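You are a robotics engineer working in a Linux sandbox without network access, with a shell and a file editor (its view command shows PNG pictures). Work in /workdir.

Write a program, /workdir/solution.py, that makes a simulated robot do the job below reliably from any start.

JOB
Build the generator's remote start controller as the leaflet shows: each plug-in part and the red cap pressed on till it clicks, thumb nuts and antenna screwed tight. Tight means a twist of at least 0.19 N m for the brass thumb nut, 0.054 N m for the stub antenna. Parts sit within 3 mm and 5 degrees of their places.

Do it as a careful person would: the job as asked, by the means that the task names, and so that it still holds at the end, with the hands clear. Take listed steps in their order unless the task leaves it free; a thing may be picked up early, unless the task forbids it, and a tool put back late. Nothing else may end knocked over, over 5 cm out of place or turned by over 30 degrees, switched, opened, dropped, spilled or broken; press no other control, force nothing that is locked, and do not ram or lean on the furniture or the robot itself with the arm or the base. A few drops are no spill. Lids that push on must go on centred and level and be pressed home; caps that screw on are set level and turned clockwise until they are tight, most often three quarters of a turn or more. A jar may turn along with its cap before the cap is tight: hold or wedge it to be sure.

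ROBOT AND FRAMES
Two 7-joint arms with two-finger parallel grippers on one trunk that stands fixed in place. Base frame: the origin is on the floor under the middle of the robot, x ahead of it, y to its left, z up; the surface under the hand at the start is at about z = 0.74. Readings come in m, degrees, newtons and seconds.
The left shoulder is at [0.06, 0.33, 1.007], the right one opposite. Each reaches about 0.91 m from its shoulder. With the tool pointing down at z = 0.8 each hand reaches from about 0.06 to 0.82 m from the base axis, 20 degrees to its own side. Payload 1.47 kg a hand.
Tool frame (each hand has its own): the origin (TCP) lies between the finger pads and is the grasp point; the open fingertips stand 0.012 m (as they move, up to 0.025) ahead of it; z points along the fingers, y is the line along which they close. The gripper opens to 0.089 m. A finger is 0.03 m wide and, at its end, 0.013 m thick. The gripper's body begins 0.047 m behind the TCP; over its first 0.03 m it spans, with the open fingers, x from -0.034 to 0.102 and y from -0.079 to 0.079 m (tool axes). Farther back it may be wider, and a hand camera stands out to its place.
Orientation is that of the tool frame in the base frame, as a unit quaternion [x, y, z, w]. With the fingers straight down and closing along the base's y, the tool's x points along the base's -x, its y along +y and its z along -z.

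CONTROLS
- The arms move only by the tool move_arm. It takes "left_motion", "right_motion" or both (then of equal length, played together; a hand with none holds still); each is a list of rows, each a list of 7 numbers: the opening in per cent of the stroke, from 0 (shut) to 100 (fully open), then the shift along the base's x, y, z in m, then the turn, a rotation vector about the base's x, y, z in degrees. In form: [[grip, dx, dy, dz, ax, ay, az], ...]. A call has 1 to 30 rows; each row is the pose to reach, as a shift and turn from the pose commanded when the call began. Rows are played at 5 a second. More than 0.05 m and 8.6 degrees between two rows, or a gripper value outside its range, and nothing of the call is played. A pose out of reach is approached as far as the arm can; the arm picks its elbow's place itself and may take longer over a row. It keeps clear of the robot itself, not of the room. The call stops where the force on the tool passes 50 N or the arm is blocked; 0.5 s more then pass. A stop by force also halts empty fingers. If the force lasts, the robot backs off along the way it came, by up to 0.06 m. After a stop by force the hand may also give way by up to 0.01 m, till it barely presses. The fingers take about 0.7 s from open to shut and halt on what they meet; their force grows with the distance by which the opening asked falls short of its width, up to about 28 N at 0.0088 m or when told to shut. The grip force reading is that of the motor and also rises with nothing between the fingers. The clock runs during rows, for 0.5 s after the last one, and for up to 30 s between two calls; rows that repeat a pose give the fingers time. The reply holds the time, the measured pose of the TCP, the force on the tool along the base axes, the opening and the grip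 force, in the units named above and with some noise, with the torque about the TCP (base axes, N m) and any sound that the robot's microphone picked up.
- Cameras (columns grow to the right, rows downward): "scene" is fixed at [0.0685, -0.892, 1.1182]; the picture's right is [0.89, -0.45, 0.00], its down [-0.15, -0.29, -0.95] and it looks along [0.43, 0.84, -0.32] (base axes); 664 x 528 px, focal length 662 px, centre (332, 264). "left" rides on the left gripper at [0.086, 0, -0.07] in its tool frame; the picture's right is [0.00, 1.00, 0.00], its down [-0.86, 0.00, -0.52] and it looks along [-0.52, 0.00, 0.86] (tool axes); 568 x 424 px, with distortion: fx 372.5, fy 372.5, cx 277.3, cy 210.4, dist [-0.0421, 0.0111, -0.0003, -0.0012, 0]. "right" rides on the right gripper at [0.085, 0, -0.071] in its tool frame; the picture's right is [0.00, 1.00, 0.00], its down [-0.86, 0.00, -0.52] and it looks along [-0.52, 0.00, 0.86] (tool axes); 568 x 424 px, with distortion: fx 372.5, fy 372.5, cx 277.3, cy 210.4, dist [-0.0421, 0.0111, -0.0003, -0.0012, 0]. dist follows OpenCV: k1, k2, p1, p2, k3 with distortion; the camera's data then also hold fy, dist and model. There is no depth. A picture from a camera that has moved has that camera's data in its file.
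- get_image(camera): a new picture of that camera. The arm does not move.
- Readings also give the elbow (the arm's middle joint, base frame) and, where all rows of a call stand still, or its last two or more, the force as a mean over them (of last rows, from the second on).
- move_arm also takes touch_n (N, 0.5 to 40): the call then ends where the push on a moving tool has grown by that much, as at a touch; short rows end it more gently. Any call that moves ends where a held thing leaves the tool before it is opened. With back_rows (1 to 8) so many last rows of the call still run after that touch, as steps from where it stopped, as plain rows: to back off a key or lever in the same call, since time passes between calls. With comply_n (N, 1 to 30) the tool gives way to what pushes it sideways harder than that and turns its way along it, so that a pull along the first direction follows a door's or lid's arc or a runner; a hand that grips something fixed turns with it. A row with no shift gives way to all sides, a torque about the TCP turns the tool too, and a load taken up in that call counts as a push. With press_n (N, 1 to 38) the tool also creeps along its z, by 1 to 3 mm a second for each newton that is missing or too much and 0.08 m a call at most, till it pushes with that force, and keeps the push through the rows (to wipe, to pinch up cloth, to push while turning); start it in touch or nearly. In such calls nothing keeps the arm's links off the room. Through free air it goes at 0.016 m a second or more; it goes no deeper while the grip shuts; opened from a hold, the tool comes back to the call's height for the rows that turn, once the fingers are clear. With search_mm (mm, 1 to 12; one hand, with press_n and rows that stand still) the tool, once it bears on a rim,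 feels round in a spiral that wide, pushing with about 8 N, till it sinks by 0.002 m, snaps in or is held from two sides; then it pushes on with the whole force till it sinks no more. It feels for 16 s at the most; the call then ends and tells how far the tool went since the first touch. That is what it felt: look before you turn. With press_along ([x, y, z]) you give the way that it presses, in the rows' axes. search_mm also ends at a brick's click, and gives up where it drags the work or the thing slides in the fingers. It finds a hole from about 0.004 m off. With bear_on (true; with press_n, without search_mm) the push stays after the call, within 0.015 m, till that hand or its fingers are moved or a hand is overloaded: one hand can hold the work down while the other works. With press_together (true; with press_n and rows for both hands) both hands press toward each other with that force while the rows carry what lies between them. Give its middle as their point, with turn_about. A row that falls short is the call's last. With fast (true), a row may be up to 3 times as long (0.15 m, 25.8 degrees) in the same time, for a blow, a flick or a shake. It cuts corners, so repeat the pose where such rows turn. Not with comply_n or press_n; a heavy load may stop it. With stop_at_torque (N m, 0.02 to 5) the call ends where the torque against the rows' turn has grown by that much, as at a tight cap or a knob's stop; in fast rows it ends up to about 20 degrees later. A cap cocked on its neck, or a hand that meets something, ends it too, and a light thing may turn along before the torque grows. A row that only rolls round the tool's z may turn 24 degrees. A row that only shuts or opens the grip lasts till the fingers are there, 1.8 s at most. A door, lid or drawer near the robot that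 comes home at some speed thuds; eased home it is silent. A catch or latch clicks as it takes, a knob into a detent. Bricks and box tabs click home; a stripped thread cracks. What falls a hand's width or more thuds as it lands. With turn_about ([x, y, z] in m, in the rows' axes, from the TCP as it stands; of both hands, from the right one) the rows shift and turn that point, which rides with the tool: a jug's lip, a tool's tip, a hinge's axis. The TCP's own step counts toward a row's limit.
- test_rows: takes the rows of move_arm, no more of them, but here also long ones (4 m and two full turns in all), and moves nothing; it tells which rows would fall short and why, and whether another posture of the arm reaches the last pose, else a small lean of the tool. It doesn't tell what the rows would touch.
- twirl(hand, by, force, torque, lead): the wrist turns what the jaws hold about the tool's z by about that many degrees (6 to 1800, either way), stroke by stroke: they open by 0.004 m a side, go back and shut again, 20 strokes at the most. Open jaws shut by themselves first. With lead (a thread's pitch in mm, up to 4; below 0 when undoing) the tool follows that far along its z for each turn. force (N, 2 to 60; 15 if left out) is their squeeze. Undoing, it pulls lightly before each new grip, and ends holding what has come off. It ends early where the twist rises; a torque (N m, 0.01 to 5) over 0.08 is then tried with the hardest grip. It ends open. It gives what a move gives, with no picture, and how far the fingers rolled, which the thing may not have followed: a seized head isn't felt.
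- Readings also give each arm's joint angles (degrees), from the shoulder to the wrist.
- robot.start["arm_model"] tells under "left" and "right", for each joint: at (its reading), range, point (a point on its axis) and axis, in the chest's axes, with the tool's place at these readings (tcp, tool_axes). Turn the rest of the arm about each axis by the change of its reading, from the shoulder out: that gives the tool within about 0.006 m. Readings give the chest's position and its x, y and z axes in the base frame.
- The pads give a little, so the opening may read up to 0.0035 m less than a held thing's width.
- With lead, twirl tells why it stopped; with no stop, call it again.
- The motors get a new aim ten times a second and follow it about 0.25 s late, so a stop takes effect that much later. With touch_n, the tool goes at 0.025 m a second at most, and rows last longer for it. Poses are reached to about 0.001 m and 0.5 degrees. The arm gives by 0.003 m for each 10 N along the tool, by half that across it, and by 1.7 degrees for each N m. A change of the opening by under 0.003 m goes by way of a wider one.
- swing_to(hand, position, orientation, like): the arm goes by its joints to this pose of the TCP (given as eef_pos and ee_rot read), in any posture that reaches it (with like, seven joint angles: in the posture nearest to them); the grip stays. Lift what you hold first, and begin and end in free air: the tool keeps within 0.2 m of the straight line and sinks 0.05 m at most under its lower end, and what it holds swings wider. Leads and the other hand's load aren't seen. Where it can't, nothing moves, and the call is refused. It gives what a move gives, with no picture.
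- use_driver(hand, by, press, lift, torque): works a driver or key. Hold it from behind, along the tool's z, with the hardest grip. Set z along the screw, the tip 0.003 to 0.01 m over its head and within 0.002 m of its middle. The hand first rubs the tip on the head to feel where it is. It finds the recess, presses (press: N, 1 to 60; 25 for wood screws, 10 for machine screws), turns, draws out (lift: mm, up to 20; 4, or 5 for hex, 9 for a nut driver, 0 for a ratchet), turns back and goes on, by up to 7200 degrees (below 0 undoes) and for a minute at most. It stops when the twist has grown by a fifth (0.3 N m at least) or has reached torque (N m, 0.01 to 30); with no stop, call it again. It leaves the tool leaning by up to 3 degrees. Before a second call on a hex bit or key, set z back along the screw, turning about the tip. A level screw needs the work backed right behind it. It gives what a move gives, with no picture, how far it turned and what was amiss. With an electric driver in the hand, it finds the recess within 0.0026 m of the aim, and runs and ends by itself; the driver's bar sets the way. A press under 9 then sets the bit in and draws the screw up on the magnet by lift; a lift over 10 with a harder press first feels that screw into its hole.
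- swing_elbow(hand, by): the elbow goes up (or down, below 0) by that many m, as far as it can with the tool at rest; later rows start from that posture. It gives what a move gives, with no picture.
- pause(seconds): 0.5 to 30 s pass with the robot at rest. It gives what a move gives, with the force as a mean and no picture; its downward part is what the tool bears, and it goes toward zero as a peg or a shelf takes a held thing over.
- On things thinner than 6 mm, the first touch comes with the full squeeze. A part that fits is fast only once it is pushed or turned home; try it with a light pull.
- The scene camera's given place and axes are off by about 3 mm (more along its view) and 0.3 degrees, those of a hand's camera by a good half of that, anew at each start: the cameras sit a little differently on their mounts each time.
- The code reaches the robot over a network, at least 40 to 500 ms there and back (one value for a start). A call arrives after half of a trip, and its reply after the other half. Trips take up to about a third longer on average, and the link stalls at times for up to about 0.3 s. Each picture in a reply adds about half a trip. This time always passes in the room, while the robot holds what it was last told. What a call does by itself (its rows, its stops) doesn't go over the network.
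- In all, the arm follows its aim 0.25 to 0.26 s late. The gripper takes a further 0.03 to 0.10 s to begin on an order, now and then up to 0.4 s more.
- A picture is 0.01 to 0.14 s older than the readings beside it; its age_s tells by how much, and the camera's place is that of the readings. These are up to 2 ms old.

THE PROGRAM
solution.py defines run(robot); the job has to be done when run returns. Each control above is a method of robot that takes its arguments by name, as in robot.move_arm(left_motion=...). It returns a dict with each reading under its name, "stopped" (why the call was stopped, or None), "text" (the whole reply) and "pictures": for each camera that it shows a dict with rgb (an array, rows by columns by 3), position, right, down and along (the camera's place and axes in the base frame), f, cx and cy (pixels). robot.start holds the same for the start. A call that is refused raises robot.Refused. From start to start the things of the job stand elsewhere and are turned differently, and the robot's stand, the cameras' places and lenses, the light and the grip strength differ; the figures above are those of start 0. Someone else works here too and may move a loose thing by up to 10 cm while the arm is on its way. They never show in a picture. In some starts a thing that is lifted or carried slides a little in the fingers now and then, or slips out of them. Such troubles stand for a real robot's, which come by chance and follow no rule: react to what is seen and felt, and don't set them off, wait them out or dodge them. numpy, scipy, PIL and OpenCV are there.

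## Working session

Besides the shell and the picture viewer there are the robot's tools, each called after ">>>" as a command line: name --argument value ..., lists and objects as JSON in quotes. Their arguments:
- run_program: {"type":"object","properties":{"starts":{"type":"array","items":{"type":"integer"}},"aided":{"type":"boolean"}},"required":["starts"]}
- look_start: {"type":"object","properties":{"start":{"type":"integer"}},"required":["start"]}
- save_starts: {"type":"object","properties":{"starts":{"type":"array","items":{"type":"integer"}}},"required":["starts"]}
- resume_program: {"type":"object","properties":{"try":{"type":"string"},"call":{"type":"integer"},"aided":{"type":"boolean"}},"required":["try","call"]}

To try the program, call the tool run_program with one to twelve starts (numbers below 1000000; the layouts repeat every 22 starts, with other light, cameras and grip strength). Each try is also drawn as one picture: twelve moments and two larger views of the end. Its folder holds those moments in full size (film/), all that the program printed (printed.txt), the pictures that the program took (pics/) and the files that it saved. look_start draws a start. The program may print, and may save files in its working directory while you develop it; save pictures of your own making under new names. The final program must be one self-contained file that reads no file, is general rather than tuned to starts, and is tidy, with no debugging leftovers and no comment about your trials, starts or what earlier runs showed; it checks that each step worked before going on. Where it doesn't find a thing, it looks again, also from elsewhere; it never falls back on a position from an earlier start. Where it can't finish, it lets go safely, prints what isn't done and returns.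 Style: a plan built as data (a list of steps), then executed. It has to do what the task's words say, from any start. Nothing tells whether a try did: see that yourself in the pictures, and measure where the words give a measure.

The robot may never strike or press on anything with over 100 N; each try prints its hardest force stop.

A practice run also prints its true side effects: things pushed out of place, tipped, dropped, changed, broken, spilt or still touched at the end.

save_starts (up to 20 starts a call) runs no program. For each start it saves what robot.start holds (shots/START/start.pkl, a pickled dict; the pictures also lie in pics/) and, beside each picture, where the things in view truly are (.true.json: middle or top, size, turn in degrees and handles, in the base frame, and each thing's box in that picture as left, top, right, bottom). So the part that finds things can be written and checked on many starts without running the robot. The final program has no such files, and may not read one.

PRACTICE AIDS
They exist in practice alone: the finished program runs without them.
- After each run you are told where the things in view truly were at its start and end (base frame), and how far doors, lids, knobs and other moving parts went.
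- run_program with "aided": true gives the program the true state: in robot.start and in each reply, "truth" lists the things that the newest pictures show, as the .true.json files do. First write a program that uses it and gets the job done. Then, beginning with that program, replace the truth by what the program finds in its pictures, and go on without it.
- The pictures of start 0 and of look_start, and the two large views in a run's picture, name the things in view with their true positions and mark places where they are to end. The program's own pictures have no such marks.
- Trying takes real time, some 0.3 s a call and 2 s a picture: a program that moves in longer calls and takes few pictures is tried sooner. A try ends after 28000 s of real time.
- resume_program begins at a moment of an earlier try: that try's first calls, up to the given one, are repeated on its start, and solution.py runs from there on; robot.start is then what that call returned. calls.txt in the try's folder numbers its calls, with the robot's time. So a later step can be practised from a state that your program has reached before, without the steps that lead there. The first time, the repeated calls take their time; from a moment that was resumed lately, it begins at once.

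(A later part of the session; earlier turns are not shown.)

```bash
cd /workdir; cat src/n_job.py; for s in 219 220 224; do echo == $s; cat runs/041_start$s/printed.txt; wc -l runs/041_start$s/calls.txt; done; tail -25 runs/041_start219/calls.txt | cut -c1-220
```

```text
# ---------------------------------------------------------------- the job

# The ways in which things go on: the method that puts one on its seat, and the method that makes sure of it there.
SET_ON, PLUG_IN, SCREW_ON = ('lower_on', 'check_place'), ('press_in', 'click_home'), ('thread_on', 'screw_tight')

# twists (N m): `firm` shows that it has run down, `final` is then given, and `tight` it has to withstand; pitch and length
# (mm) of the thread; tips (mm): how far above the seat the fingertips turn it; squeeze (N): how hard they hold it
Thread = collections.namedtuple('Thread', 'firm final tight pitch length tips squeeze')
NUT_THREAD, ANTENNA_THREAD = Thread(0.16, 0.27, 0.195, 1.0, 7, 5, 24), Thread(0.06, 0.085, 0.06, 0.7, 2.2, 55, 15)

# host and seat (mm): where the thing goes; entry (mm): how far above its seat it first meets the host;
# lean (degrees): how far the tool may lean on it
Step = collections.namedtuple('Step', 'way kind host seat entry lean thread', defaults=(0, None))

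PLAN = [
    Step(SET_ON, BOARD, BASE, (0, 0, POST_TOP), 19),
    *[Step(SCREW_ON, NUT, BASE, (a * BOARD_STUD, 0, POST_TOP + BOARD_TOP), 17, thread=NUT_THREAD) for a in SIDES],
    *[Step(PLUG_IN, FUSES[colour], BOARD, (x, 0, SOCKET_TOP), 11.2, 55) for colour, x in FUSE_X.items()],
    *[Step(PLUG_IN, BLOCKS[colour], BOARD, (x, FRONT_Y, SOCKET_TOP), 8, 15) for colour, x in BLOCK_X.items()],
    *[Step(PLUG_IN, MODULES[colour], BOARD, (x, FRONT_Y, SOCKET_TOP), 7.2, 15) for colour, x in MODULE_X.items()],
    *[Step(PLUG_IN, RELAY, BOARD, (x, RELAY_Y, SOCKET_TOP), 8, 15) for x in RELAY_X],
    Step(SET_ON, COVER, BASE, (0, 0, PLATE_TOP), 21, 35),
    *[Step(SCREW_ON, NUT, BASE, (a * EAR_STUD, 0, PLATE_TOP + EAR_TOP), 17, thread=NUT_THREAD) for a in SIDES],
    Step(PLUG_IN, CAP, COVER, (*CAP_STEM, 75), 10, 10),
    Step(SCREW_ON, ANTENNA, COVER, (*ANTENNA_STUD, 72.8), 11, thread=ANTENNA_THREAD),
]


class Missing(Exception):
    """A thing is nowhere to be found."""


class Job(Hands):
    """Carries out the steps of the plan."""
    TRIES = 10
    ROLL = 23  # degrees that the wrist rolls in one row
    HOME = 2.5 * MM  # how near its seat a thing counts as on it

    def seat(self, step):
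        return self.the(step.host).T @ shift(*np.multiply(step.seat, MM))

    def check_host(self, step):
        """Measures the board or the cover again before the first thing goes on it: its nuts may have shifted it."""
        host = self.the(step.host)
        if step.host is not BASE and not host.sure:
            laid = host.T
            if self.refit_level(host, self.close_views(self.nearest_arm(host.centre), host)) < 0.3 or distance(host.T, laid) > 4 * MM:
                host.T = laid
            host.sure = True

    def goals(self, step):
        """The poses in which the thing may be let go."""
        return shift(z=MM * (step.thread.length if step.thread else 2 * step.kind.large)) @ self.seat(step) @ step.kind.symmetries

    def choose(self, kind):
        """The loose thing of a kind that is the easiest to take; it is looked for if none is known."""
        def loose():
            return [thing for thing in self.things if thing.kind is kind and not thing.fitted]

        for stops in (self.SECOND_SWEEP, self.AROUND_BASE, self.SWEEP):
            if not loose():
                self.search_everywhere([stops], 0)
                self.mirages.clear()
            if not loose() and stops is self.AROUND_BASE and not kind.large:
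                self.comb_board(kind)
        if not loose():
            raise Missing(f'no {kind.name} was found')
        return min(loose(), key=lambda thing: tilt_of(thing.T) / 100 + distance(thing.T, self.the(BASE).T))

    def in_the_way(self, step):
        """The loose parts that lie where a step needs room; those of its own kind last."""
        seat = self.seat(step)
        things = [thing for thing in self.neighbours(Thing(step.kind, seat), 0.02) if thing.centre[2] > seat[2, 3] - 0.03]
        return sorted(things, key=lambda thing: thing.kind is step.kind)

    def fetch(self, step):
        """Clears the seat and takes the thing, after laying it better if need be; returns the grip."""
        for _ in range(8):
            blockers = self.in_the_way(step)
            thing = blockers[0] if blockers else self.choose(step.kind)
            self.inspect(thing)
            crowding = self.neighbours(thing, 0.02) if thing.bumps > 1 else []
            if crowding:
                thing.bumps = 0
                self.inspect(crowding[0])
                self.set_aside(crowding[0])
            elif thing.kind is step.kind and len(blockers) < 2:
                grip = self.plan_direct(thing, step)
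                if grip:
                    self.take(thing, grip)
                    return grip
                if thing.kind.large:
                    raise Trouble(f'the {thing.name} is out of reach')
                self.set_aside(thing, self.goals(step), step.lean)
            elif blockers:
                self.set_aside(thing)
        raise Trouble(f'the {step.kind.name} could not be laid so as to be gripped')

    def plan_direct(self, thing, step):
        if any(self.lies_on(other, thing) for other in self.neighbours(thing, 3 * MM)) and not thing.kind.large:
            return None
        grip = direct_grip(self.arms, self.terrain(thing), thing, self.goals(step), step.lean)
        return grip if grip and grip.firmness > FIRM else None

    def aim(self, step, grip):
        """Brings the load just over its seat, measuring it on the way; returns the pose that it is to take."""
        arm = grip.arm
        goal = self.seat(step) @ pose((inv(self.seat(step)) @ grip.goal)[:3, :3])
        clear = 0.065 if step.kind is COVER else max(step.entry * MM + 0.012, 0.025)
        self.bring(arm, goal, clear + 0.012)
        for _ in range(3):
            aimed = shift(z=clear) @ goal
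            arm.move(aimed @ inv(arm.hold), speed=0.08, rest=1)
            self.measure_hold(arm)
            if distance(arm.load.T, aimed) < 2.5 * MM and angle_between(arm.load.T, aimed) < 4:
                break
        arm.settle(shift(z=step.entry * MM + 0.003) @ goal @ inv(arm.hold), speed=0.06, touch_n=8 if step.kind is COVER else None)
        return goal

    def height(self, arm, goal):
        """How far the load is above a pose."""
        self.check_load(arm)
        return arm.load.T[2, 3] - goal[2, 3]

    def start(self, step, grip, depth, force):
        """Lowers the load into or over what takes it, feeling about if need be, till it is within `depth` of its seat."""
        arm, arm.clicked = grip.arm, False
        leeway = (3.3 if step.kind is NUT else 4.5) * MM
        for _ in range(3):
            goal = self.aim(step, grip)
            arm.move(shift(z=-0.003) @ goal @ inv(arm.hold), speed=0.015, touch_n=3.5)
            if (self.height(arm, goal) > depth or step.way is PLUG_IN) and not arm.clicked:
                arm.press(force, (0, 0), search_mm=4)
            if step.kind.large and self.height(arm, goal) > depth:
                arm.press(force, 1.5 * np.sin(np.linspace(0, 2 * math.pi, 20)))
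            if self.height(arm, goal) <= depth and level_distance(arm.load.T, goal) < leeway or arm.clicked:
                return SimpleNamespace(thing=arm.load, arm=arm, goal=goal, width=arm.gap, turned=0, doubtful=False)
            self.withdraw(arm)
        raise Trouble(f'the {step.kind.name} did not find its seat')

    def find_rise(self, placed):
        """How far a part stands above its seat, seen from two sides."""
        thing, goal = placed.thing, placed.goal
        fit = locate_seated(thing.shape, goal, [Evidence(view, self.lying(thing)) for view in self.close_views(placed.arm, thing)])
        thing.T = fit.T
        if not plausible(fit) or level_distance(fit.T, goal) > 3.5 * MM or tilt_of(fit.T) > 12:
            raise Misplaced(f'the {thing.name} is not on its seat')
        return fit.T[2, 3] - goal[2, 3]

    def lower_on(self, step, grip):
        """Lowers the board or the cover over its studs."""
        placed = self.start(step, grip, 4.5 * MM, 10)
        self.release(grip.arm, 3 * MM)
        return placed

    def check_place(self, step, placed):
        """Makes sure that the board or the cover lies in its place."""
        thing = placed.thing
        thing.T = placed.goal
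        self.inspect(thing)
        if distance(thing.T, placed.goal) > self.HOME or angle_between(thing.T, placed.goal) > 2:
            raise Misplaced(f'the {thing.name} is not in its place')

    def press_in(self, step, grip):
        """Presses a part into its socket."""
        arm = grip.arm
        for _ in range(3):
            placed = self.start(step, grip, step.entry * MM - self.HOME, 10)
            for force in (16, 24):
                if not arm.clicked:
                    arm.press(force)
            height = self.height(arm, placed.goal)
            if arm.clicked or level_distance(arm.load.T, placed.goal) < 3 * MM and height < step.entry * MM / 2:
                self.release(arm, 2 * MM)
                return placed
            self.withdraw(arm)
        raise Trouble(f'the {step.kind.name} did not go into its socket')

    def click_home(self, step, placed):
        """Makes sure that a part has clicked home; if not, pushes it with the shut fingers."""
        if not placed.arm.clicked:
            self.find_rise(placed)
            self.push(placed.arm, placed.thing)
        if not placed.arm.clicked and self.find_rise(placed) > MM:
            raise (Misplaced if placed.doubtful else Trouble)(f'the {step.kind.name} did not click')
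        placed.thing.T = placed.goal

    def push(self, arm, thing):
        """Presses on the top of a part with the shut fingers."""
        top = apply(thing.T, thing.shape.high * Z)
        tools = np.array([pose(tool_axes(heading(yaw_of(thing.T) + yaw), 0), top + fingertip(0) * Z) for yaw in range(0, 360, 90)])
        room = self.terrain(thing).room(apply(shift(z=-0.01) @ tools, fingers_shape(0).outside), 3, FINE)
        tool = tools[np.argmax(arm.ease(self.terrain(), tools) + room / MM - angle_between(tools, arm.tool) / 360)]
        arm.set_opening(0)
        self.approach(arm, shift(z=0.035) @ tool, tool)
        arm.move(shift(z=-0.004) @ tool, speed=0.02, touch_n=4)
        for force in (22, 35):
            arm.press(force)
            if arm.clicked:
                break
        self.withdraw(arm)
        arm.set_opening(0.05)

    def thread_on(self, step, grip):
        """Sets a nut or the antenna on its stud; the antenna is given two turns to stand by itself."""
        arm, thread = grip.arm, step.thread
        placed = self.start(step, grip, thread.length * MM + self.HOME, 8)
        if step.kind is ANTENNA:
            placed.turned, _ = arm.twirl(720, thread.final, force=thread.squeeze, lead=thread.pitch)
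        self.release(arm, 2.5 * MM)
        placed.thing.T = shift(z=thread.length * MM) @ placed.goal
        return placed

    def screw_tight(self, step, placed):
        """Turns a nut or the antenna down its stud till it is tight; looks at it if that comes too soon or not at all."""
        arm, thing, thread = placed.arm, placed.thing, step.thread
        if placed.doubtful and self.find_rise(placed) > thread.length * MM + 2 * self.HOME:
            raise Misplaced(f'the {thing.name} is not on its thread')
        tool, span = self.longest_roll(placed, thread.tips * MM)
        midway = nudge(tool, spins(-span / 2))
        arm.set_opening(placed.width + 5 * MM)
        self.approach(arm, shift(z=self.HOVER) @ midway, midway)
        try:
            arm.settle(shift(z=thing.shape.high[2] + (thread.length + 4 - thread.tips) * MM) @ midway)
            if not arm.feel_to(midway):
                raise Trouble(f'the fingers met something on their way down to the {thing.name}')
            tight = self.run_down(placed, thread, tool, span)
        finally:
            arm.set_opening(placed.width + 5 * MM)
            self.withdraw(arm)
        if not tight or placed.turned < 0.6 * 360 * thread.length / thread.pitch and self.find_rise(placed) > self.HOME:
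            raise Trouble(f'the {thing.name} did not get tight on its seat')
        thing.T = placed.goal

    def longest_roll(self, placed, tips):
        """The longest clockwise roll around a part that the open fingers have room for: the tool's first pose, and the degrees."""
        arm, terrain, width = placed.arm, self.terrain(placed.thing), round(placed.width / MM)
        first = pose(tool_axes(Y, 0), placed.goal[:3, 3] + (fingertip(placed.width) + tips) * Z)
        yaws = np.arange(150, -151, -2) - arm.side * arm.kinematics.inverse(first[None])[0][0, 6]
        tools = nudge(first, spins(yaws))
        room = terrain.room(apply(tools, finger_sweep(width, 2)), 3, FINE)
        room[terrain.room(apply(tools, palm_outline(width)), 1, (3,)) < 2.9 * MM] = 0
        for margin, least in ((1.9 * MM, 18), (0.9 * MM, 14)):
            spans = np.array([2 * np.argmin(np.r_[room[k:k + 70] > margin, False]) - 2 for k in range(len(room))])
            best = np.argmax(spans - angle_between(tools, arm.tool) / 60)
            if spans[best] >= least:
                span = min(spans[best], self.ROLL * round(spans[best] / self.ROLL))
                return nudge(tools[best], spins((span - spans[best]) / 2)), span
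        raise Trouble(f'there is no room to turn the {placed.thing.name}')

    def run_down(self, placed, thread, tool, span):
        """Turns a part in strokes of `span` degrees from the tool's pose; tells whether it got tight."""
        arm, expected = placed.arm, 360 * thread.length / thread.pitch
        arm.set_opening(placed.width - 5 * MM)
        if arm.gap < placed.width - 3.5 * MM:
            raise Trouble(f'the {placed.thing.name} is not between the fingers')
        if span > 100:
            return any(self.twist(placed, thread, tool, 720, lead=thread.pitch) for _ in range(4 + round(expected / 720)))
        rolls = np.linspace(0, -span, 1 + math.ceil(span / self.ROLL))
        angles = np.r_[rolls, rolls[-1], rolls[::-1]]
        openings = placed.width + np.where(np.arange(len(angles)) <= len(rolls), -4 * MM, 4.5 * MM)
        repeats, due = 30 // len(angles), True
        for _ in range(round((expected + 1500) / span / repeats)):
            if due and self.twist(placed, thread, tool, min(span, 42)):
                return True
            arm.opening = openings[-1]
            arm.move(tool)
            arm.play(spins(np.tile(angles, repeats)), np.tile(openings, repeats), stop_at_torque=0.1)
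            placed.turned += span * repeats / (2 if arm.stopped else 1)
            due = arm.stopped or placed.turned > expected + 360
        return False

    def twist(self, placed, thread, tool, degrees, **options):
        """Turns a part, and gives it the final twist if it stands firm; tells whether it is then tight."""
        def withstands(torque, most=36):
            return self.twirl_from(placed, tool, min(degrees, most), torque, force=thread.squeeze, **options)

        if not withstands(thread.firm, degrees):
            return False
        finals = [withstands(thread.final) for _ in range(3)]
        if any(finals[1:]) or any(withstands(thread.tight) for _ in range(3)):
            return True
        if placed.doubtful and withstands(thread.firm):
            print(f'The {placed.thing.name} is as tight as the fingers get it; they slip before the full twist is felt.')
            return True
        return False

    def twirl_from(self, placed, tool, degrees, torque, **options):
        """Turns a part from the tool's pose, which is centred on it meanwhile; tells whether the twist rose to the torque."""
        arm = placed.arm
        arm.set_opening(placed.width + 4.5 * MM)
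        arm.move(tool)
        rolled, withstood = arm.twirl(degrees, torque, **options)
        if arm.gap < placed.width - 3.5 * MM:
            raise Trouble(f'the {placed.thing.name} has left the fingers')
        closing = arm.tool[:3, 1]
        tool[:3, 3] += closing * (closing @ (arm.tool[:3, 3] - tool[:3, 3]))
        placed.turned += rolled
        return withstood

    def recover(self, trouble):
        """Gets the hands empty and clear after some trouble, and looks for what has gone missing."""
        lost = trouble.thing if isinstance(trouble, Lost) else None
        if lost:
            self.give_up(lost)
        for arm in self.arms:
            if arm.tool[2, 3] < self.table + 0.2:
                self.withdraw(arm)
            if arm.load:
                self.check_load(arm)
                self.put_down(arm, arm.source)
        if lost:
            self.search_around(np.r_[lost.centre[:2], self.table])

    def finish(self):
        """Leaves the hands empty and clear."""
        with contextlib.suppress(Trouble, ValueError):
            self.recover(None)
        for arm in self.arms:
            try:
                if arm.load:
                    arm.move_by((self.table - arm.tool[2, 3]) * Z, speed=0.02, touch_n=3)
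                    self.release(arm, 5 * MM)
                self.park(arm)
            except Trouble as trouble:
                print(f'The {arm.name} arm is not parked: {trouble}')

    def carry_out(self, step):
        """Does one step, and tries again after any trouble."""
        put, secure = (getattr(self, name) for name in step.way)
        trouble = placed = None
        for arm in self.arms:
            arm.tried = []
        for _ in range(self.TRIES):
            try:
                if trouble:
                    self.recover(trouble)
                if not placed:
                    self.check_host(step)
                    placed = put(step, self.fetch(step))
                secure(step, placed)
                placed.thing.fitted = True
                return
            except (Trouble, ValueError) as next_trouble:
                trouble, placed = next_trouble, None if isinstance(next_trouble, Misplaced) else placed
                if placed:
                    placed.doubtful = True
                print(f'{step.kind.name}: {trouble}')
        raise trouble


def run(robot):
    job, left = Job(robot), list(PLAN)
    try:
        job.survey()
        while left:
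            job.carry_out(left[0])
            left.pop(0)
    except Exception as trouble:
        print(f'Stopped: {trouble}. Not done: ' + ', '.join(step.kind.name for step in left))
    job.finish()
== 219
blue wireless module: the fingers did not close on the blue wireless module as they should
cube relay: there is no clear way
cube relay: there is no clear way
cube relay: there is no clear way
cube relay: there is no clear way
cube relay: there is no clear way
cube relay: there is no clear way
cube relay: there is no clear way
cube relay: there is no clear way
cube relay: there is no clear way
cube relay: there is no clear way
Stopped: there is no clear way. Not done: cube relay, clear cover, brass thumb nut, brass thumb nut, red mushroom cap, stub antenna
961 runs/041_start219/calls.txt
== 220
circuit board: the brass thumb nut is not where it was
brass thumb nut: the brass thumb nut is not where it was
brass thumb nut: the brass thumb nut is not where it was
yellow blade fuse: there is no clear way
yellow blade fuse: there is no clear way
yellow blade fuse: there is no clear way
yellow blade fuse: there is no clear way
yellow blade fuse: there is no clear way
clear cover: the clear cover is not where it was
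clear cover: the fingers met something on their way down to the clear cover
clear cover: the clear cover is not where it was
clear cover: the fingers met something on their way down to the clear cover
clear cover: the fingers met something on their way down to the clear cover
clear cover: the fingers met something on their way down to the clear cover
clear cover: the fingers met something on their way down to the clear cover
clear cover: the fingers met something on their way down to the clear cover
clear cover: the fingers met something on their way down to the clear cover
clear cover: the fingers met something on their way down to the clear cover
Stopped: the fingers met something on their way down to the clear cover. Not done: clear cover, brass thumb nut, brass thumb nut, red mushroom cap, stub antenna
1017 runs/041_start220/calls.txt
== 224
blue wireless module: there is no clear way
blue wireless module: there is no clear way
blue wireless module: there is no clear way
1083 runs/041_start224/calls.txt
937 2672.5 s move_arm
938 2676.2 s move_arm
939 2678.7 s swing_to
940 2681.1 s swing_to
941 2684.0 s swing_to
942 2688.0 s move_arm
943 2691.9 s move_arm
944 2693.0 s move_arm
945 2697.1 s swing_to
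946 2698.2 s move_arm
947 2698.5 s get_image
948 2703.9 s swing_to
949 2705.0 s move_arm
950 2705.4 s get_image
951 2718.4 s move_arm
952 2722.5 s move_arm
953 2727.1 s move_arm
954 2729.7 s swing_to
955 2732.1 s swing_to
956 2735.1 s swing_to
957 2739.2 s move_arm
958 2743.9 s move_arm
959 2745.0 s move_arm
960 2747.7 s swing_to
961 2750.3 s swing_to
```

```bash
cd /workdir; cat src/h_arm.py; cat pp.py
```

```text
# ---------------------------------------------------------------- an arm

STROKE = 88.9 * MM


class Trouble(Exception):
    """Something did not go as planned."""


class Refusal(Trouble):
    """The robot would not carry out a call."""


class Arm:
    """One arm with its gripper and camera."""
    SPLAY = 0.085 * MM  # how far the tool gives way outward for each newton with which it pushes down

    def __init__(self, robot, name):
        start = robot.start
        self.robot, self.name, self.side = robot, name, 1 if name == 'left' else -1
        self.kinematics = Kinematics(start['arm_model'][name], pose(np.array(start['chest axes']).T, start['chest position']))
        self.camera = Camera()
        self.read(start)
        self.first_view = self.view(start)
        self.mount = inv(self.tool) @ self.first_view.stated
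        self.opening = self.gap
        self.load = self.hold = self.source = self.grasp = None
        self.clicked, self.tried = False, []

    def read(self, reply):
        def value(key):
            return np.array(reply[f'{self.name}_{key}'], float)
        self.tool = pose(Rotation.from_quat(value('ee_rot')).as_matrix(), value('eef_pos'))
        self.joints, self.gap = value('joint angles'), float(value('finger_gap'))
        self.force, self.torque = value('contact_force'), value('torque')
        self.stopped, self.text = reply['stopped'], reply['text']

    def call(self, control, **arguments):
        try:
            reply = getattr(self.robot, control)(**arguments)
        except self.robot.Refused as refusal:
            raise Refusal(f'{control} was refused: {refusal}') from None
        self.clicked |= bool(re.search('heard:.*(snap|click)', reply['text']))
        if control != 'get_image':
            self.read(reply)
        return reply

    def play(self, steps, openings=None, **options):
        """Plays steps (shifts and turns from where the tool stands) as the rows of one call."""
        steps = np.asarray(steps, float)
        grips = np.clip(100 * np.broadcast_to(self.opening if openings is None else openings, len(steps)) / STROKE, 0, 100)
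        rows = np.c_[grips, steps[:, :3], np.degrees(steps[:, 3:])].tolist()
        self.call('move_arm', **{f'{self.name}_motion': rows}, **{key: value for key, value in options.items() if value})

    def move(self, target, speed=0.2, rest=0, **options):
        """Moves the tool straight to a pose, and stays there for `rest` rows."""
        while True:
            step = step_between(self.tool, target)
            count = max(1, math.ceil(np.linalg.norm(step[:3]) / (0.2 * speed)), math.ceil(math.degrees(np.linalg.norm(step[3:])) / 8))
            shares = np.minimum(np.arange(1, count + rest + 1) / count, 1)
            self.play(shares[:30, None] * step, **options)
            if len(shares) <= 30 or self.stopped:
                return

    def follow(self, poses):
        """Takes the tool through some poses, one row for each."""
        for part in np.array_split(poses, math.ceil(len(poses) / 22)):
            self.play([step_between(self.tool, T) for T in part])
            if self.stopped:
                return

    def settle(self, target, speed=0.1, **options):
        """Moves to a pose, and corrects what the arm misses it by."""
        for _ in range(3):
            self.move(target, speed, **options)
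            if self.stopped or np.linalg.norm(self.force) > 6 or distance(self.tool, target) < 0.7 * MM and angle_between(self.tool, target) < 0.4:
                return

    def feel_to(self, target):
        """Moves slowly to a pose; tells whether it got there before it met something."""
        self.move(target, speed=0.025, touch_n=5)
        return not self.stopped or distance(self.tool, target) < 2.5 * MM

    def press(self, force, yaws=(0,) * 5, **options):
        """Pushes the tool straight down with a force while it turns by some angles, then lets the arm relax where it has got to."""
        steps = spins(yaws)
        if not options:
            inward = unit((self.kinematics.shoulder - self.tool[:3, 3])[:2])
            steps[:, :2] = np.outer(1 - 0.6 ** np.arange(1, len(steps) + 1), self.SPLAY * force * inward)
        self.play(steps, press_n=force, press_along=[0, 0, -1], **options)
        with contextlib.suppress(Refusal):
            self.swing(self.tool, self.joints)

    def twirl(self, degrees, torque, **options):
        """Turns what is between the fingers clockwise; tells by how many degrees, and whether the twist rose to the torque."""
        self.call('twirl', hand=self.name, by=int(degrees), torque=torque, **options)
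        rolled = re.search(r'rolled: *(-?[\d.]+)', self.text)
        return float(rolled[1]) if rolled else 0.0, 'rose to the torque' in self.text

    def move_by(self, offset, **options):
        self.move(shift(*offset) @ self.tool, **options)

    def set_opening(self, opening):
        self.opening = opening
        self.play(np.zeros((1, 6)))

    def swing(self, target, joints):
        self.call('swing_to', hand=self.name, position=target[:3, 3].tolist(),
                  orientation=Rotation.from_matrix(target[:3, :3]).as_quat().tolist(), like=joints.tolist())

    def view(self, reply):
        gripper = fingers_shape(round(self.gap / MM)).solids + knuckles(self.gap / MM)
        return View(reply['pictures'][self.name], self.camera, Hull([(solid, self.tool) for solid in gripper]))

    def picture(self):
        reply = self.call('get_image', camera=self.name)
        self.tool = View(reply['pictures'][self.name], self.camera).stated @ inv(self.mount)
        return self.view(reply)

    def looking(self, point, reach, elevation, azimuth):
        """The tool's pose at which the camera looks at a point from `reach` away."""
        along = heading(azimuth) * math.cos(math.radians(elevation)) - Z * math.sin(math.radians(elevation))
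        right = heading(azimuth + 90)
        return pose(np.array([right, np.cross(along, right), along]).T, point - reach * along) @ inv(self.mount)

    def spine(self, joints):
        """Points in each posture: two under the ends of the wrist's motor, and more around the forearm and the wrist."""
        _, points, axes = self.kinematics.forward(joints)
        motor = points[:, None, 5] + 0.11 * np.array(SIDES)[:, None] * axes[:, None, 5] - 0.045 * Z
        shares = np.linspace(0, 1, 9)[:, None]
        spine = np.concatenate([points[:, None, a] * (1 - shares) + points[:, None, b] * shares for a, b in ((3, 4), (4, 6))], 1)
        return np.concatenate([motor, (spine[:, :, None] + 0.05 * np.array([X, -X, Y, -Y, -Z])).reshape(len(joints), -1, 3)], 1)

    def outline(self):
        """Points around the gripper and its load, in the tool's frame."""
        points = gripper_outline(round(self.gap / MM))
        return np.vstack([points, apply(self.hold, self.load.shape.outside[::3])]) if self.load else points

    def room(self, terrain, joints):
        """The clearance of the arm, the gripper and its load in each posture."""
        return terrain.room(np.concatenate([self.spine(joints), apply(self.kinematics.forward(joints)[0], self.outline())], 1))

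    def ease(self, terrain, tools):
        """How well the arm reaches each pose and the space above it (0 at best; minus infinity: not at all)."""
        joints, reached = self.kinematics.inverse(tools)
        above, lifted = self.kinematics.inverse(shift(z=0.06) @ tools, joints, rounds=10)
        low, high = self.kinematics.limits.T
        margin = np.min([np.minimum(q - low, high - q)[:, 1:].min(1) for q in (joints, above)], 0)
        elbow, spine = np.minimum(joints[:, 3], above[:, 3]), self.spine(joints)
        points = np.concatenate([spine[:, 2:], tools[:, None, :3, 3]], 1)
        across = (-self.side * points[..., 1] - np.clip(points[..., 0] - 0.15, 0, 0.3)).max(1)
        clear = reached & lifted & (terrain.room(spine) > 8 * MM) & (across < 0) & (elbow > 45)
        return np.where(clear, np.minimum(margin - 25, 0) / 25 + np.minimum(elbow - 70, 0) / 20, -np.inf)
"""pp.py RUN FROM TO : calls, with the camera's place for pictures"""
import sys,glob,json,os,numpy as np
d=glob.glob(f'/workdir/runs/{sys.argv[1]}*')[0]; a,b=int(sys.argv[2]),int(sys.argv[3])
fs=[f for f in sorted(glob.glob(d+'/pics/*.json'),key=lambda f:int(os.path.basename(f).split('_')[0])) if int(os.path.basename(f).split('_')[0])>0]
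calls=[l.split() for l in open(d+'/calls.txt')]; k=0; t0=0; out=''
for c in calls:
    n=int(c[0]); t=float(c[1]); s=f"{c[3][0]}{t-t0:.1f} "; t0=t
    if c[3]=='get_image':
        f=fs[k]; k+=1; j=json.load(open(f)); p=np.array(j['position']); al=np.array(j['along']); q=p+al*(p[2]-0.76)/-al[2]
        s=f"| {n} t{t:.0f} {os.path.basename(f)[:-5]} at {p.round(2).tolist()} sees {q[:2].round(2).tolist()}\n"
    if a<=n<=b: out+=s
print(out)
```

```bash
cd /workdir; python3 pp.py 041_start219 820 961; ls runs/041_start219 runs/041_start219/film; echo; python3 pp.py 041_start220 880 1017; cat src/j_grips.py
```

```text
s2.5 s2.9 m4.1 m4.7 m1.1 s4.0 m1.0 | 827 t2294 890_right at [0.26, -0.23, 0.9] sees [0.32, -0.33]
s5.4 m1.1 | 830 t2301 893_right at [0.26, -0.43, 0.9] sees [0.32, -0.34]
m11.9 m4.1 m4.4 s2.7 s2.4 s2.8 m4.2 m4.4 m1.1 s4.1 m1.0 | 842 t2344 908_right at [0.26, -0.23, 0.9] sees [0.32, -0.33]
s5.4 m1.1 | 845 t2351 911_right at [0.26, -0.43, 0.9] sees [0.32, -0.34]
m12.0 m4.2 m3.7 s2.5 s2.4 s3.0 m4.1 m4.3 m1.1 s3.9 m1.1 | 857 t2394 925_right at [0.26, -0.23, 0.9] sees [0.32, -0.33]
s5.4 m1.1 | 860 t2400 928_right at [0.26, -0.43, 0.9] sees [0.32, -0.34]
m12.8 m4.8 m4.3 s2.6 s2.5 s2.9 m4.1 m4.4 m1.0 s4.3 m1.1 | 872 t2446 942_right at [0.26, -0.23, 0.9] sees [0.32, -0.33]
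s5.5 m1.0 | 875 t2452 945_right at [0.26, -0.43, 0.9] sees [0.32, -0.34]
m14.2 m3.9 m3.7 s2.5 s2.4 s2.8 m4.2 m3.7 m1.2 s3.9 m1.1 | 887 t2496 960_right at [0.26, -0.23, 0.9] sees [0.32, -0.33]
s5.4 m1.1 | 890 t2503 963_right at [0.26, -0.43, 0.9] sees [0.32, -0.34]
m12.9 m4.1 m4.8 s2.7 s2.6 s2.9 m4.1 m4.7 m1.1 s4.0 m1.1 | 902 t2548 977_right at [0.26, -0.23, 0.9] sees [0.32, -0.33]
s5.5 m1.0 | 905 t2555 980_right at [0.26, -0.43, 0.9] sees [0.32, -0.34]
m12.2 m4.1 m3.7 s2.5 s2.3 s3.0 m4.0 m3.9 m1.1 s4.1 m1.0 | 917 t2598 995_right at [0.26, -0.23, 0.9] sees [0.32, -0.33]
s5.4 m1.1 | 920 t2604 998_right at [0.26, -0.43, 0.9] sees [0.32, -0.34]
m13.0 m4.9 m4.1 s2.7 s2.4 s2.9 m4.2 m4.4 m1.1 s4.0 m1.1 | 932 t2650 1012_right at [0.26, -0.23, 0.9] sees [0.32, -0.33]
s5.4 m1.0 | 935 t2656 1015_right at [0.26, -0.43, 0.9] sees [0.32, -0.34]
m11.9 m4.1 m3.7 s2.5 s2.4 s2.9 m4.0 m3.9 m1.1 s4.1 m1.1 | 947 t2698 1029_right at [0.26, -0.23, 0.9] sees [0.32, -0.33]
s5.4 m1.1 | 950 t2705 1032_right at [0.26, -0.43, 0.9] sees [0.32, -0.34]
m13.0 m4.1 m4.6 s2.6 s2.4 s3.0 m4.1 m4.7 m1.1 s2.7 s2.6 
runs/041_start219:
calls.txt
film
film.png
pics
printed.txt
solution.py

runs/041_start219/film:
00_0s.png
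01_54s.png
02_127s.png
03_229s.png
04_394s.png
05_628s.png
06_987s.png
07_1308s.png
08_1615s.png
09_1895s.png
10_2333s.png
11_2751s.png

m0.9 m2.7 m1.3 s1.5 m0.9 | 885 t2219 947_left at [0.46, 0.05, 1.03] sees [0.57, 0.05]
s6.8 m0.8 | 888 t2227 950_left at [0.53, 0.16, 1.03] sees [0.57, 0.06]
s6.8 m0.9 | 891 t2235 953_left at [0.5, -0.04, 1.03] sees [0.57, 0.05]
s4.7 m0.9 | 894 t2240 956_left at [0.65, 0.14, 1.03] sees [0.58, 0.06]
s4.4 m0.9 | 897 t2246 959_left at [0.55, 0.21, 1.02] sees [0.67, 0.05]
s5.8 m0.9 | 900 t2253 962_left at [0.51, -0.04, 1.02] sees [0.67, 0.08]
m4.3 s5.5 | 903 t2262 965_left at [0.65, 0.15, 0.95] sees [0.65, 0.04]
m1.3 m1.2 m1.3 s2.3 m1.6 | 909 t2270 971_left at [0.55, 0.21, 1.02] sees [0.66, 0.05]
s5.8 m0.9 | 912 t2277 974_left at [0.51, -0.04, 1.02] sees [0.67, 0.08]
m5.6 s3.7 | 915 t2287 977_left at [0.74, 0.07, 0.95] sees [0.63, 0.07]
m1.3 s4.6 m0.9 | 919 t2294 982_left at [0.54, 0.07, 1.03] sees [0.65, 0.07]
s6.8 m0.9 | 922 t2301 985_left at [0.62, 0.18, 1.03] sees [0.65, 0.07]
s7.0 m0.8 | 925 t2309 988_left at [0.58, -0.02, 1.03] sees [0.65, 0.06]
s4.6 m0.9 | 928 t2315 991_left at [0.73, 0.16, 1.03] sees [0.66, 0.07]
s5.0 m0.9 | 931 t2321 994_left at [0.55, 0.21, 1.02] sees [0.66, 0.05]
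s5.9 m0.8 | 934 t2328 997_left at [0.51, -0.04, 1.02] sees [0.67, 0.08]
m4.4 s5.3 | 937 t2338 1000_left at [0.65, 0.15, 0.95] sees [0.65, 0.04]
m1.1 m1.3 m1.2 s2.3 m1.6 | 943 t2345 1006_left at [0.55, 0.21, 1.01] sees [0.66, 0.05]
s5.8 m0.9 | 946 t2352 1009_left at [0.51, -0.04, 1.02] sees [0.67, 0.08]
s5.0 | 948 t2357 1011_left at [0.66, -0.02, 0.95] sees [0.65, 0.1]
m1.3 m0.8 m1.3 m1.2 s5.0 m0.9 | 955 t2368 1018_left at [0.55, 0.21, 1.01] sees [0.66, 0.05]
s5.8 m0.9 | 958 t2375 1021_left at [0.51, -0.04, 1.02] sees [0.67, 0.08]
s8.0 | 960 t2383 1023_left at [0.65, 0.17, 0.93] sees [0.66, -0.0]
m1.1 m1.3 m1.2 s1.8 m0.9 | 966 t2389 1029_left at [0.55, 0.21, 1.02] sees [0.66, 0.05]
s5.9 m0.8 | 969 t2396 1032_left at [0.51, -0.04, 1.02] sees [0.67, 0.08]
s4.1 | 971 t2400 1034_left at [0.65, 0.01, 0.98] sees [0.65, 0.07]
m1.1 m0.9 m1.3 m1.2 s5.2 m0.9 | 978 t2411 1041_left at [0.55, 0.21, 1.02] sees [0.66, 0.05]
s5.8 m0.9 | 981 t2418 1045_left at [0.51, -0.04, 1.02] sees [0.67, 0.08]
m3.9 s1.8 | 984 t2424 1048_left at [0.57, 0.06, 0.95] sees [0.68, 0.07]
m1.3 m0.8 m0.9 m1.8 m1.2 s6.7 m0.9 | 992 t2437 1056_left at [0.55, 0.21, 1.01] sees [0.66, 0.05]
s5.9 m0.8 | 995 t2444 1059_left at [0.51, -0.04, 1.01] sees [0.67, 0.08]
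s6.3 | 997 t2451 1061_left at [0.74, 0.07, 0.95] sees [0.62, 0.06]
m1.2 m0.8 m0.9 m1.9 m1.2 s3.2 m0.8 | 1005 t2461 1069_left at [0.55, 0.21, 1.01] sees [0.66, 0.05]
s5.8 m0.8 | 1008 t2468 1072_left at [0.51, -0.04, 1.02] sees [0.67, 0.08]
s6.6 | 1010 t2474 1074_left at [0.71, 0.07, 0.97] sees [0.65, 0.07]
m1.1 m0.8 m0.9 m1.8 m1.4 s2.5 s2.6 

# ---------------------------------------------------------------- ways to hold things

PAD_HALF, PAD_LENGTH = 15 * MM, 36 * MM
STEEPEST = 63
FIRM, SAFE = 0.45, 1.6
FINE = (1, 2, 3, 5)


def tool_axes(closing, lean):
    """The tool's orientation with the fingers closing along a level line, leaning about it from straight down."""
    return rot(closing, lean) @ np.array([np.cross(closing, -Z), closing, -Z]).T


def square_ways(thing, most_lean=180):
    """Pairs of the thing's pose and a tool orientation in that frame at which the pads lie flat on it."""
    kind, T = thing.kind, thing.T
    if not kind.round:
        leans = [lean for lean in range(-180, 180, 5) if abs(lean) <= most_lean]
        return [(T, tool_axes(heading(yaw), lean)) for yaw in range(0, 360, 90) for lean in leans]
    T = T @ turn(Z, math.degrees(math.atan2(T[2, 1], T[2, 0])))
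    leans = [lean for lean in range(-180, 180, 10) if abs(lean) <= most_lean]
    return [(twin, tool_axes(side * Y, lean)) for twin in T @ kind.symmetries[:12] for side in SIDES for lean in leans]


def rough_ways(thing):
    """The same for pinching it from any side, just to get it out of where it lies."""
    level = thing.T[:2, np.argmin(np.abs(thing.T[2, :3]))]
    yaws = math.degrees(math.atan2(level[1], level[0])) + np.arange(0, 360, 10)
    return [(thing.T, thing.T[:3, :3].T @ tool_axes(heading(yaw), lean)) for yaw in yaws for lean in range(-45, 46, 15)]


@functools.cache
def finger_sweep(width_mm, slack_mm):
    """Points on the fingers as they close from `slack_mm` beside a thing onto it; the first eight are their tips' corners."""
    inner, outer = width_mm / 2 + 0.5, width_mm / 2 + slack_mm + 12.5
    points = [(x, y, 0) for x in (-15, 15) for y in (inner, outer)]
    points += [(x, y, 0) for x in np.linspace(-10, 10, 5) for y in (inner, (inner + outer) / 2, outer)]
    points += [(x, y, -z) for x in (-15, 15) for y in (inner, outer) for z in (4, 8, 13, 19, 26, 33)]
    points += [(x, y, -z) for x in (-15, 15) for y in np.linspace(inner, outer, 4)[1:3] for z in (0, 8, 19)]
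    return np.array([(x, side * y, z) for x, y, z in points for side in SIDES]) * MM + fingertip(width_mm * MM) * Z


def hold_on(points, tips):
    """How well a pad covers the points that it presses on, for each place of its tip."""
    x, _, z = np.moveaxis(points[::1 + len(points) // 50] - tips[:, None], 2, 0)
    inside = np.minimum(PAD_HALF - np.abs(x), np.minimum(-z, z + PAD_LENGTH))
    return np.minimum(inside.max(1) / (8 * MM), 1) + np.minimum(np.mean(inside > 0, 1), 0.7) * np.clip(inside.max(1) / (2 * MM) - 1, 0, 1)


def grips_on(kind, ways, terrain):
    """Grips that reach down on a thing as far as the terrain lets them, or less far."""
    asides = np.array([0] if kind.large else [-9, -4.5, 0, 4.5, 9] if kind.round else range(-18, 19, 3)) * MM
    backs = np.array([0, 1.5, 3, 5, 7, 9, 11, 14, 18]) * MM
    rows = []
    for way, (T, R) in enumerate(ways):
        up, local = T[2, :3] @ R, kind.handle_points @ R
        low, high = local[:, 1].min(), local[:, 1].max()
        width = round((high - low) / MM)
        if -up[2] < math.cos(math.radians(STEEPEST)) or abs(up[1]) > 0.7 or width > 75:
            continue
        sides = [local[np.abs(local[:, 1] - y) < MM] for y in (low, high)]
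        middle = (sides[0].mean(0) + sides[1].mean(0)) / 2
        down, ahead = unit(-up * (1, 0, 1)), fingertip(width * MM) * Z
        tips = [middle[0], (low + high) / 2, middle[2]] + asides[:, None] * np.cross(Y, down)
        fingers = (finger_sweep(width, 1.5) + (tips - ahead)[:, None]) @ R.T
        placed = apply(T, fingers)
        drops = np.minimum((placed[..., 2] - terrain.height(placed, 1)).min(1) - 0.8 * MM,
                           (fingers[..., 2].min(1) - kind.floor) / max(T[2, 2], 0.01))
        tips = (tips[:, None] + (drops[:, None] - backs)[..., None] * down).reshape(-1, 3)
        holds = np.minimum(*(hold_on(side, tips) for side in sides))
        skew = np.linalg.norm((sides[0].mean(0) - sides[1].mean(0))[::2]) / (high - low)
        cornered = not kind.round and np.abs(R[:, 1]).max() < 0.99
        firmness = holds - skew - np.abs(tips[:, 0] - middle[0]) / (60 * MM) - kind.large * width / 120 - 0.6 * cornered
        rows += [(T, pose(R, R @ (tips[k] - ahead)), width, firmness[k], way) for k in np.flatnonzero(holds > 0.18)]
    if not rows:
        return None
    return SimpleNamespace(**dict(zip(('starts', 'poses', 'widths', 'firmness', 'ways'), map(np.array, zip(*rows)))))


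def rate_tools(arm, terrain, tools, widths, ways, slack_mm, tilt_cost):
    """How good each pose of the tool is, by tilt, room, reach and earlier failures (minus infinity: not possible)."""
    merit = -tilt_cost * (1 - tilt_of(tools) / 180) * 2
    room = np.where(tilt_of(tools) > 180 - STEEPEST, 5 * MM, 0)
    for stage, width in itertools.product(range(3), np.unique(widths)):
        chosen = np.flatnonzero((widths == width) & (room > 0.9 * MM))
        if len(chosen) and stage < 2:
            points = finger_sweep(width, slack_mm)[:None if stage else 8]
            room[chosen] = terrain.room(apply(tools[chosen], points), 3, FINE)
        elif len(chosen):
            room[chosen] = np.minimum(room[chosen], terrain.room(apply(tools[chosen], palm_outline(width)), 1, (3, 8)) * 0.63)
    merit = np.where(room > 0.9 * MM, merit + np.sqrt(np.maximum(room, 0) / (5 * MM)), -np.inf)
    chosen = np.flatnonzero(np.isfinite(merit))
    if arm and len(chosen):
        chosen = chosen[np.argsort(-np.linalg.norm(apply(tools[chosen], -0.2 * Z) - arm.kinematics.shoulder, axis=1))]
        _, farthest, way = np.unique(ways[chosen], return_index=True, return_inverse=True)
        merit[chosen] += arm.ease(terrain, tools[chosen[farthest]])[way]
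        for tool in arm.tried:
            merit -= 0.4 * ((distance(tools, tool) < 15 * MM) & (angle_between(tools, tool) < 13))
    return merit


def rate_taking(arm, terrain, grips, chosen):
    """The merits of the chosen grips where the thing lies, firmness included."""
    tools = grips.starts[chosen] @ grips.poses[chosen]
    firmness = grips.firmness[chosen] - np.maximum(0.7 - grips.firmness[chosen], 0)
    return firmness + rate_tools(arm, terrain, tools, grips.widths[chosen], grips.ways[chosen], 1.5, 0.5)


def rate_at(arm, terrain, grips, chosen, places, tilt_cost):
    """The merits of the chosen grips with the thing at each of some places (grips x places)."""
    g, p = (index.ravel() for index in np.meshgrid(chosen, np.arange(len(places)), indexing='ij'))
    ways = grips.ways[g] * len(places) + p
    return rate_tools(arm, terrain, places[p] @ grips.poses[g], grips.widths[g], ways, 2, tilt_cost).reshape(len(chosen), len(places))


def best_of(grips, chosen, merits, count):
    """The places in `chosen` of the best grips, two of each way at the most."""
    order, taken = np.argsort(-merits)[:np.isfinite(merits).sum()], collections.Counter()
    kept = []
    for k in order:
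        taken[grips.ways[chosen[k]]] += 1
        if taken[grips.ways[chosen[k]]] <= 2 and len(kept) < count:
            kept.append(k)
    return np.array(kept, int)


def planned_grip(arm, terrain, grips, k, goal, merit):
    """A grip to carry out, with the fingers as far open as the room beside the thing allows."""
    tool, width = grips.starts[k] @ grips.poses[k], grips.widths[k]
    rooms = {slack: terrain.room(apply(tool, finger_sweep(width, slack)), 20, FINE) for slack in (6, 4.5, 3, 2.2, 1.5)}
    slack = max(rooms, key=lambda slack: min(slack * MM, 1.3 * rooms[slack]))
    return SimpleNamespace(arm=arm, start=grips.starts[k], pose=grips.poses[k], width=width * MM, slack=slack * MM,
                           goal=goal, merit=merit, firmness=grips.firmness[k])


def safety(grip):
    """How safe a grip is, by its firmness and the room for the fingers (2 at best)."""
    return min(grip.firmness, 1) + min(grip.slack / (2.2 * MM), 1) if grip else -1


def direct_grip(arms, terrain, thing, goals, most_lean):
    """The best grip for taking a thing from where it lies to one of the goals, or None."""
    grips, options = grips_on(thing.kind, square_ways(thing, most_lean), terrain), []
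    for arm in arms if grips else ():
        taking = rate_taking(arm, terrain, grips, slice(None))
        if thing.kind is ANTENNA:
            taking[np.linalg.norm(grips.poses[:, :2, 3], axis=1) > MM] = -np.inf
        chosen = np.argsort(-taking)[:min(np.isfinite(taking).sum(), 6000 // len(goals))]
        if len(chosen):
            merits = taking[chosen, None] + rate_at(arm, terrain, grips, chosen, goals, 1.5)
            k, goal = np.unravel_index(merits.argmax(), merits.shape)
            if np.isfinite(merits.max()):
                options.append(planned_grip(arm, terrain, grips, chosen[k], goals[goal], merits.max()))
    return max(options, key=lambda grip: grip.merit, default=None)


def laid_down(kind, T):
    """A thing in T's orientation, lying on the plane z = 0 with its middle over the origin."""
    T = pose(T[:3, :3])
    return shift(*-apply(T, kind.shape.middle)[:2], -apply(T, kind.shape.corners)[:, 2].min()) @ T


def stage_at(kind, rest):
    """A way to leave a part lying, with the grips that take it from there."""
    T, upright = laid_down(kind, rest), tilt_of(rest) < 1
    grips = grips_on(kind, square_ways(Thing(kind, T), 0 if upright else 60), FLOOR)
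    if not grips:
        return SimpleNamespace(T=T, upright=upright, grips=None)
    tools = SimpleNamespace(poses=grips.starts @ grips.poses, widths=grips.widths, ways=grips.ways)
    return SimpleNamespace(T=T, upright=upright, grips=grips, tools=tools, taking=rate_taking(None, FLOOR, grips, slice(None)))


@functools.cache
def stages_of(kind):
    """The ways to leave a kind of part: upright if it stands so, and on its sides."""
    sides = [turn(Y, kind.side_tilt)] if kind.side_tilt else [rest for rest in kind.rests if 70 < tilt_of(rest) < 110]
    return [stage_at(kind, rest) for rest in [np.eye(4)] * kind.stands + sides]


def ways_on(arms, terrain, kind, stage, goals, most_lean):
    """How to go on from a stage: (arm, grips, their worth) for taking the part to a goal, or for standing it up."""
    grips, options = stage.grips, []
    leans, usable = 180 - tilt_of(grips.poses), np.isfinite(stage.taking) & (grips.firmness > FIRM)
    for arm in arms:
        chosen = np.flatnonzero(usable & (leans < most_lean + 1))
        if len(goals) and len(chosen):
            chosen = chosen[best_of(grips, chosen, stage.taking[chosen], 24) if len(goals) > 2 else slice(None)]
            options.append((arm, chosen, grips.firmness[chosen] + rate_at(arm, terrain, grips, chosen, goals, 1.5).max(1) + 1))
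        if kind.stands and not stage.upright:
            chosen = np.flatnonzero(usable)
            options.append((arm, chosen, grips.firmness[chosen] - 0.02 * np.abs(leans[chosen] - 40) - 1.5))
    best = [best_of(grips, chosen, worth + stage.taking[chosen] - grips.firmness[chosen], 10) for _, chosen, worth in options]
    return [(arm, chosen[k], worth[k]) for (arm, chosen, worth), k in zip(options, best) if len(k)]


def staging_grip(arms, terrain, thing, spots, goals, most_lean, rough=False, gap=0.0):
    """The best grip for laying a part on one of the free spots so that it is better to take from there, or None.

    A rough grip lays it down as it lay; with a gap it is let go that far above the spot."""
    kind, options = thing.kind, []
    grips = grips_on(kind, rough_ways(thing) if rough else square_ways(thing), terrain)
    if not grips:
        return None
    takings = {arm: rate_taking(arm, terrain, grips, slice(None)) for arm in arms}
    yaws = np.array([turn(Z, yaw) for yaw in range(0, 360, 20)])
    standing = kind.stands and tilt_of(thing.T) < 20
    for stage in [stage_at(kind, thing.T)] if rough else stages_of(kind)[:1 if standing else None]:
        onward = ways_on(arms, terrain, kind, stage, goals, most_lean) if stage.grips else []

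        @functools.cache
        def prospects(spot):
            worths = [np.full(len(yaws), 3.0 if stage.upright and not standing else -2.0)]
            for next_arm, chosen, worth in onward:
                worths.append((worth[:, None] + rate_at(next_arm, terrain, stage.tools, chosen, shift(*spot) @ yaws, 0.5)).max(0))
            return np.max(worths, 0)

        for (arm, taking), twin in itertools.product(takings.items(), kind.symmetries[:1 if rough else None:12 if kind.round else 1]):
            usable, laid = np.flatnonzero(np.isfinite(taking)), shift(z=gap) @ stage.T @ twin
            first = usable[best_of(grips, usable, taking[usable] + rate_at(None, FLOOR, grips, usable, laid[None], 0.5)[:, 0], 10)]
            for spot, worth in spots[arm] if len(first) else ():
                places = shift(*spot) @ yaws @ laid
                merits = taking[first, None] + rate_at(arm, terrain, grips, first, places, 0.5)
                if np.isfinite(merits.max()):
                    merits += prospects(tuple(spot)) + worth - len(thing.stays) * (not stage.upright)
                    k, place = np.unravel_index(merits.argmax(), merits.shape)
                    options.append(planned_grip(arm, terrain, grips, first[k], places[place], merits.max()))
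    return max(options, key=lambda grip: grip.merit, default=None)


def sliding_grip(arms, terrain, thing, on_table):
    """The best pinch for sliding a part a little along the table to where it can be gripped firmly, or None."""
    stage, pinches = stage_at(thing.kind, thing.T), grips_on(thing.kind, rough_ways(thing), terrain)
    if not (stage.grips and pinches):
        return None
    here, offsets = shift(*thing.centre[:2], terrain.table), np.arange(-30, 31, 6) * MM
    steps = np.array([(x, y, 0, 0, 0, math.radians(yaw)) for x in offsets for y in offsets for yaw in (0, -25, 25, -50, 50)])
    paths = np.stack([nudge(here, share * steps) for share in (0.25, 0.5, 0.75, 1)], 1)
    outlines = apply((paths @ stage.T).reshape(-1, 4, 4), thing.shape.outside[::3]).reshape(len(steps), -1, 3)
    clear = (terrain.height(outlines).max(1) < terrain.table + 0.5 * MM) & on_table(paths[:, -1, :3, 3], 0.02)
    firm = np.flatnonzero((stage.grips.firmness > 0.7) & (np.round(tilt_of(stage.grips.poses)) % 15 == 0))
    firm = firm[best_of(stage.grips, firm, stage.taking[firm], 30)]
    if not (clear.any() and len(firm)):
        return None
    paths, steps, options = paths[clear], steps[clear], []
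    worths = np.max([stage.grips.firmness[firm, None] + rate_at(arm, terrain, stage.tools, firm, paths[:, -1], 0.5) for arm in arms], (0, 1))
    worths -= np.linalg.norm(steps[:, :2], axis=1) / 0.06 + np.abs(steps[:, 5]) / 2
    for arm in arms:
        taking = rate_taking(arm, terrain, pinches, slice(None))
        first = best_of(pinches, np.arange(len(taking)), taking, 12)
        for k in np.argsort(-worths)[:min(np.isfinite(worths).sum(), 20) if len(first) else 0]:
            places = shift(z=MM) @ paths[k] @ inv(here) @ thing.T
            merits = taking[first] + rate_at(arm, terrain, pinches, first, places, 0.5).min(1) + worths[k]
            if np.isfinite(merits.max()):
                options.append(planned_grip(arm, terrain, pinches, first[merits.argmax()], places[-1], merits.max()))
    return max(options, key=lambda grip: grip.merit, default=None)
```

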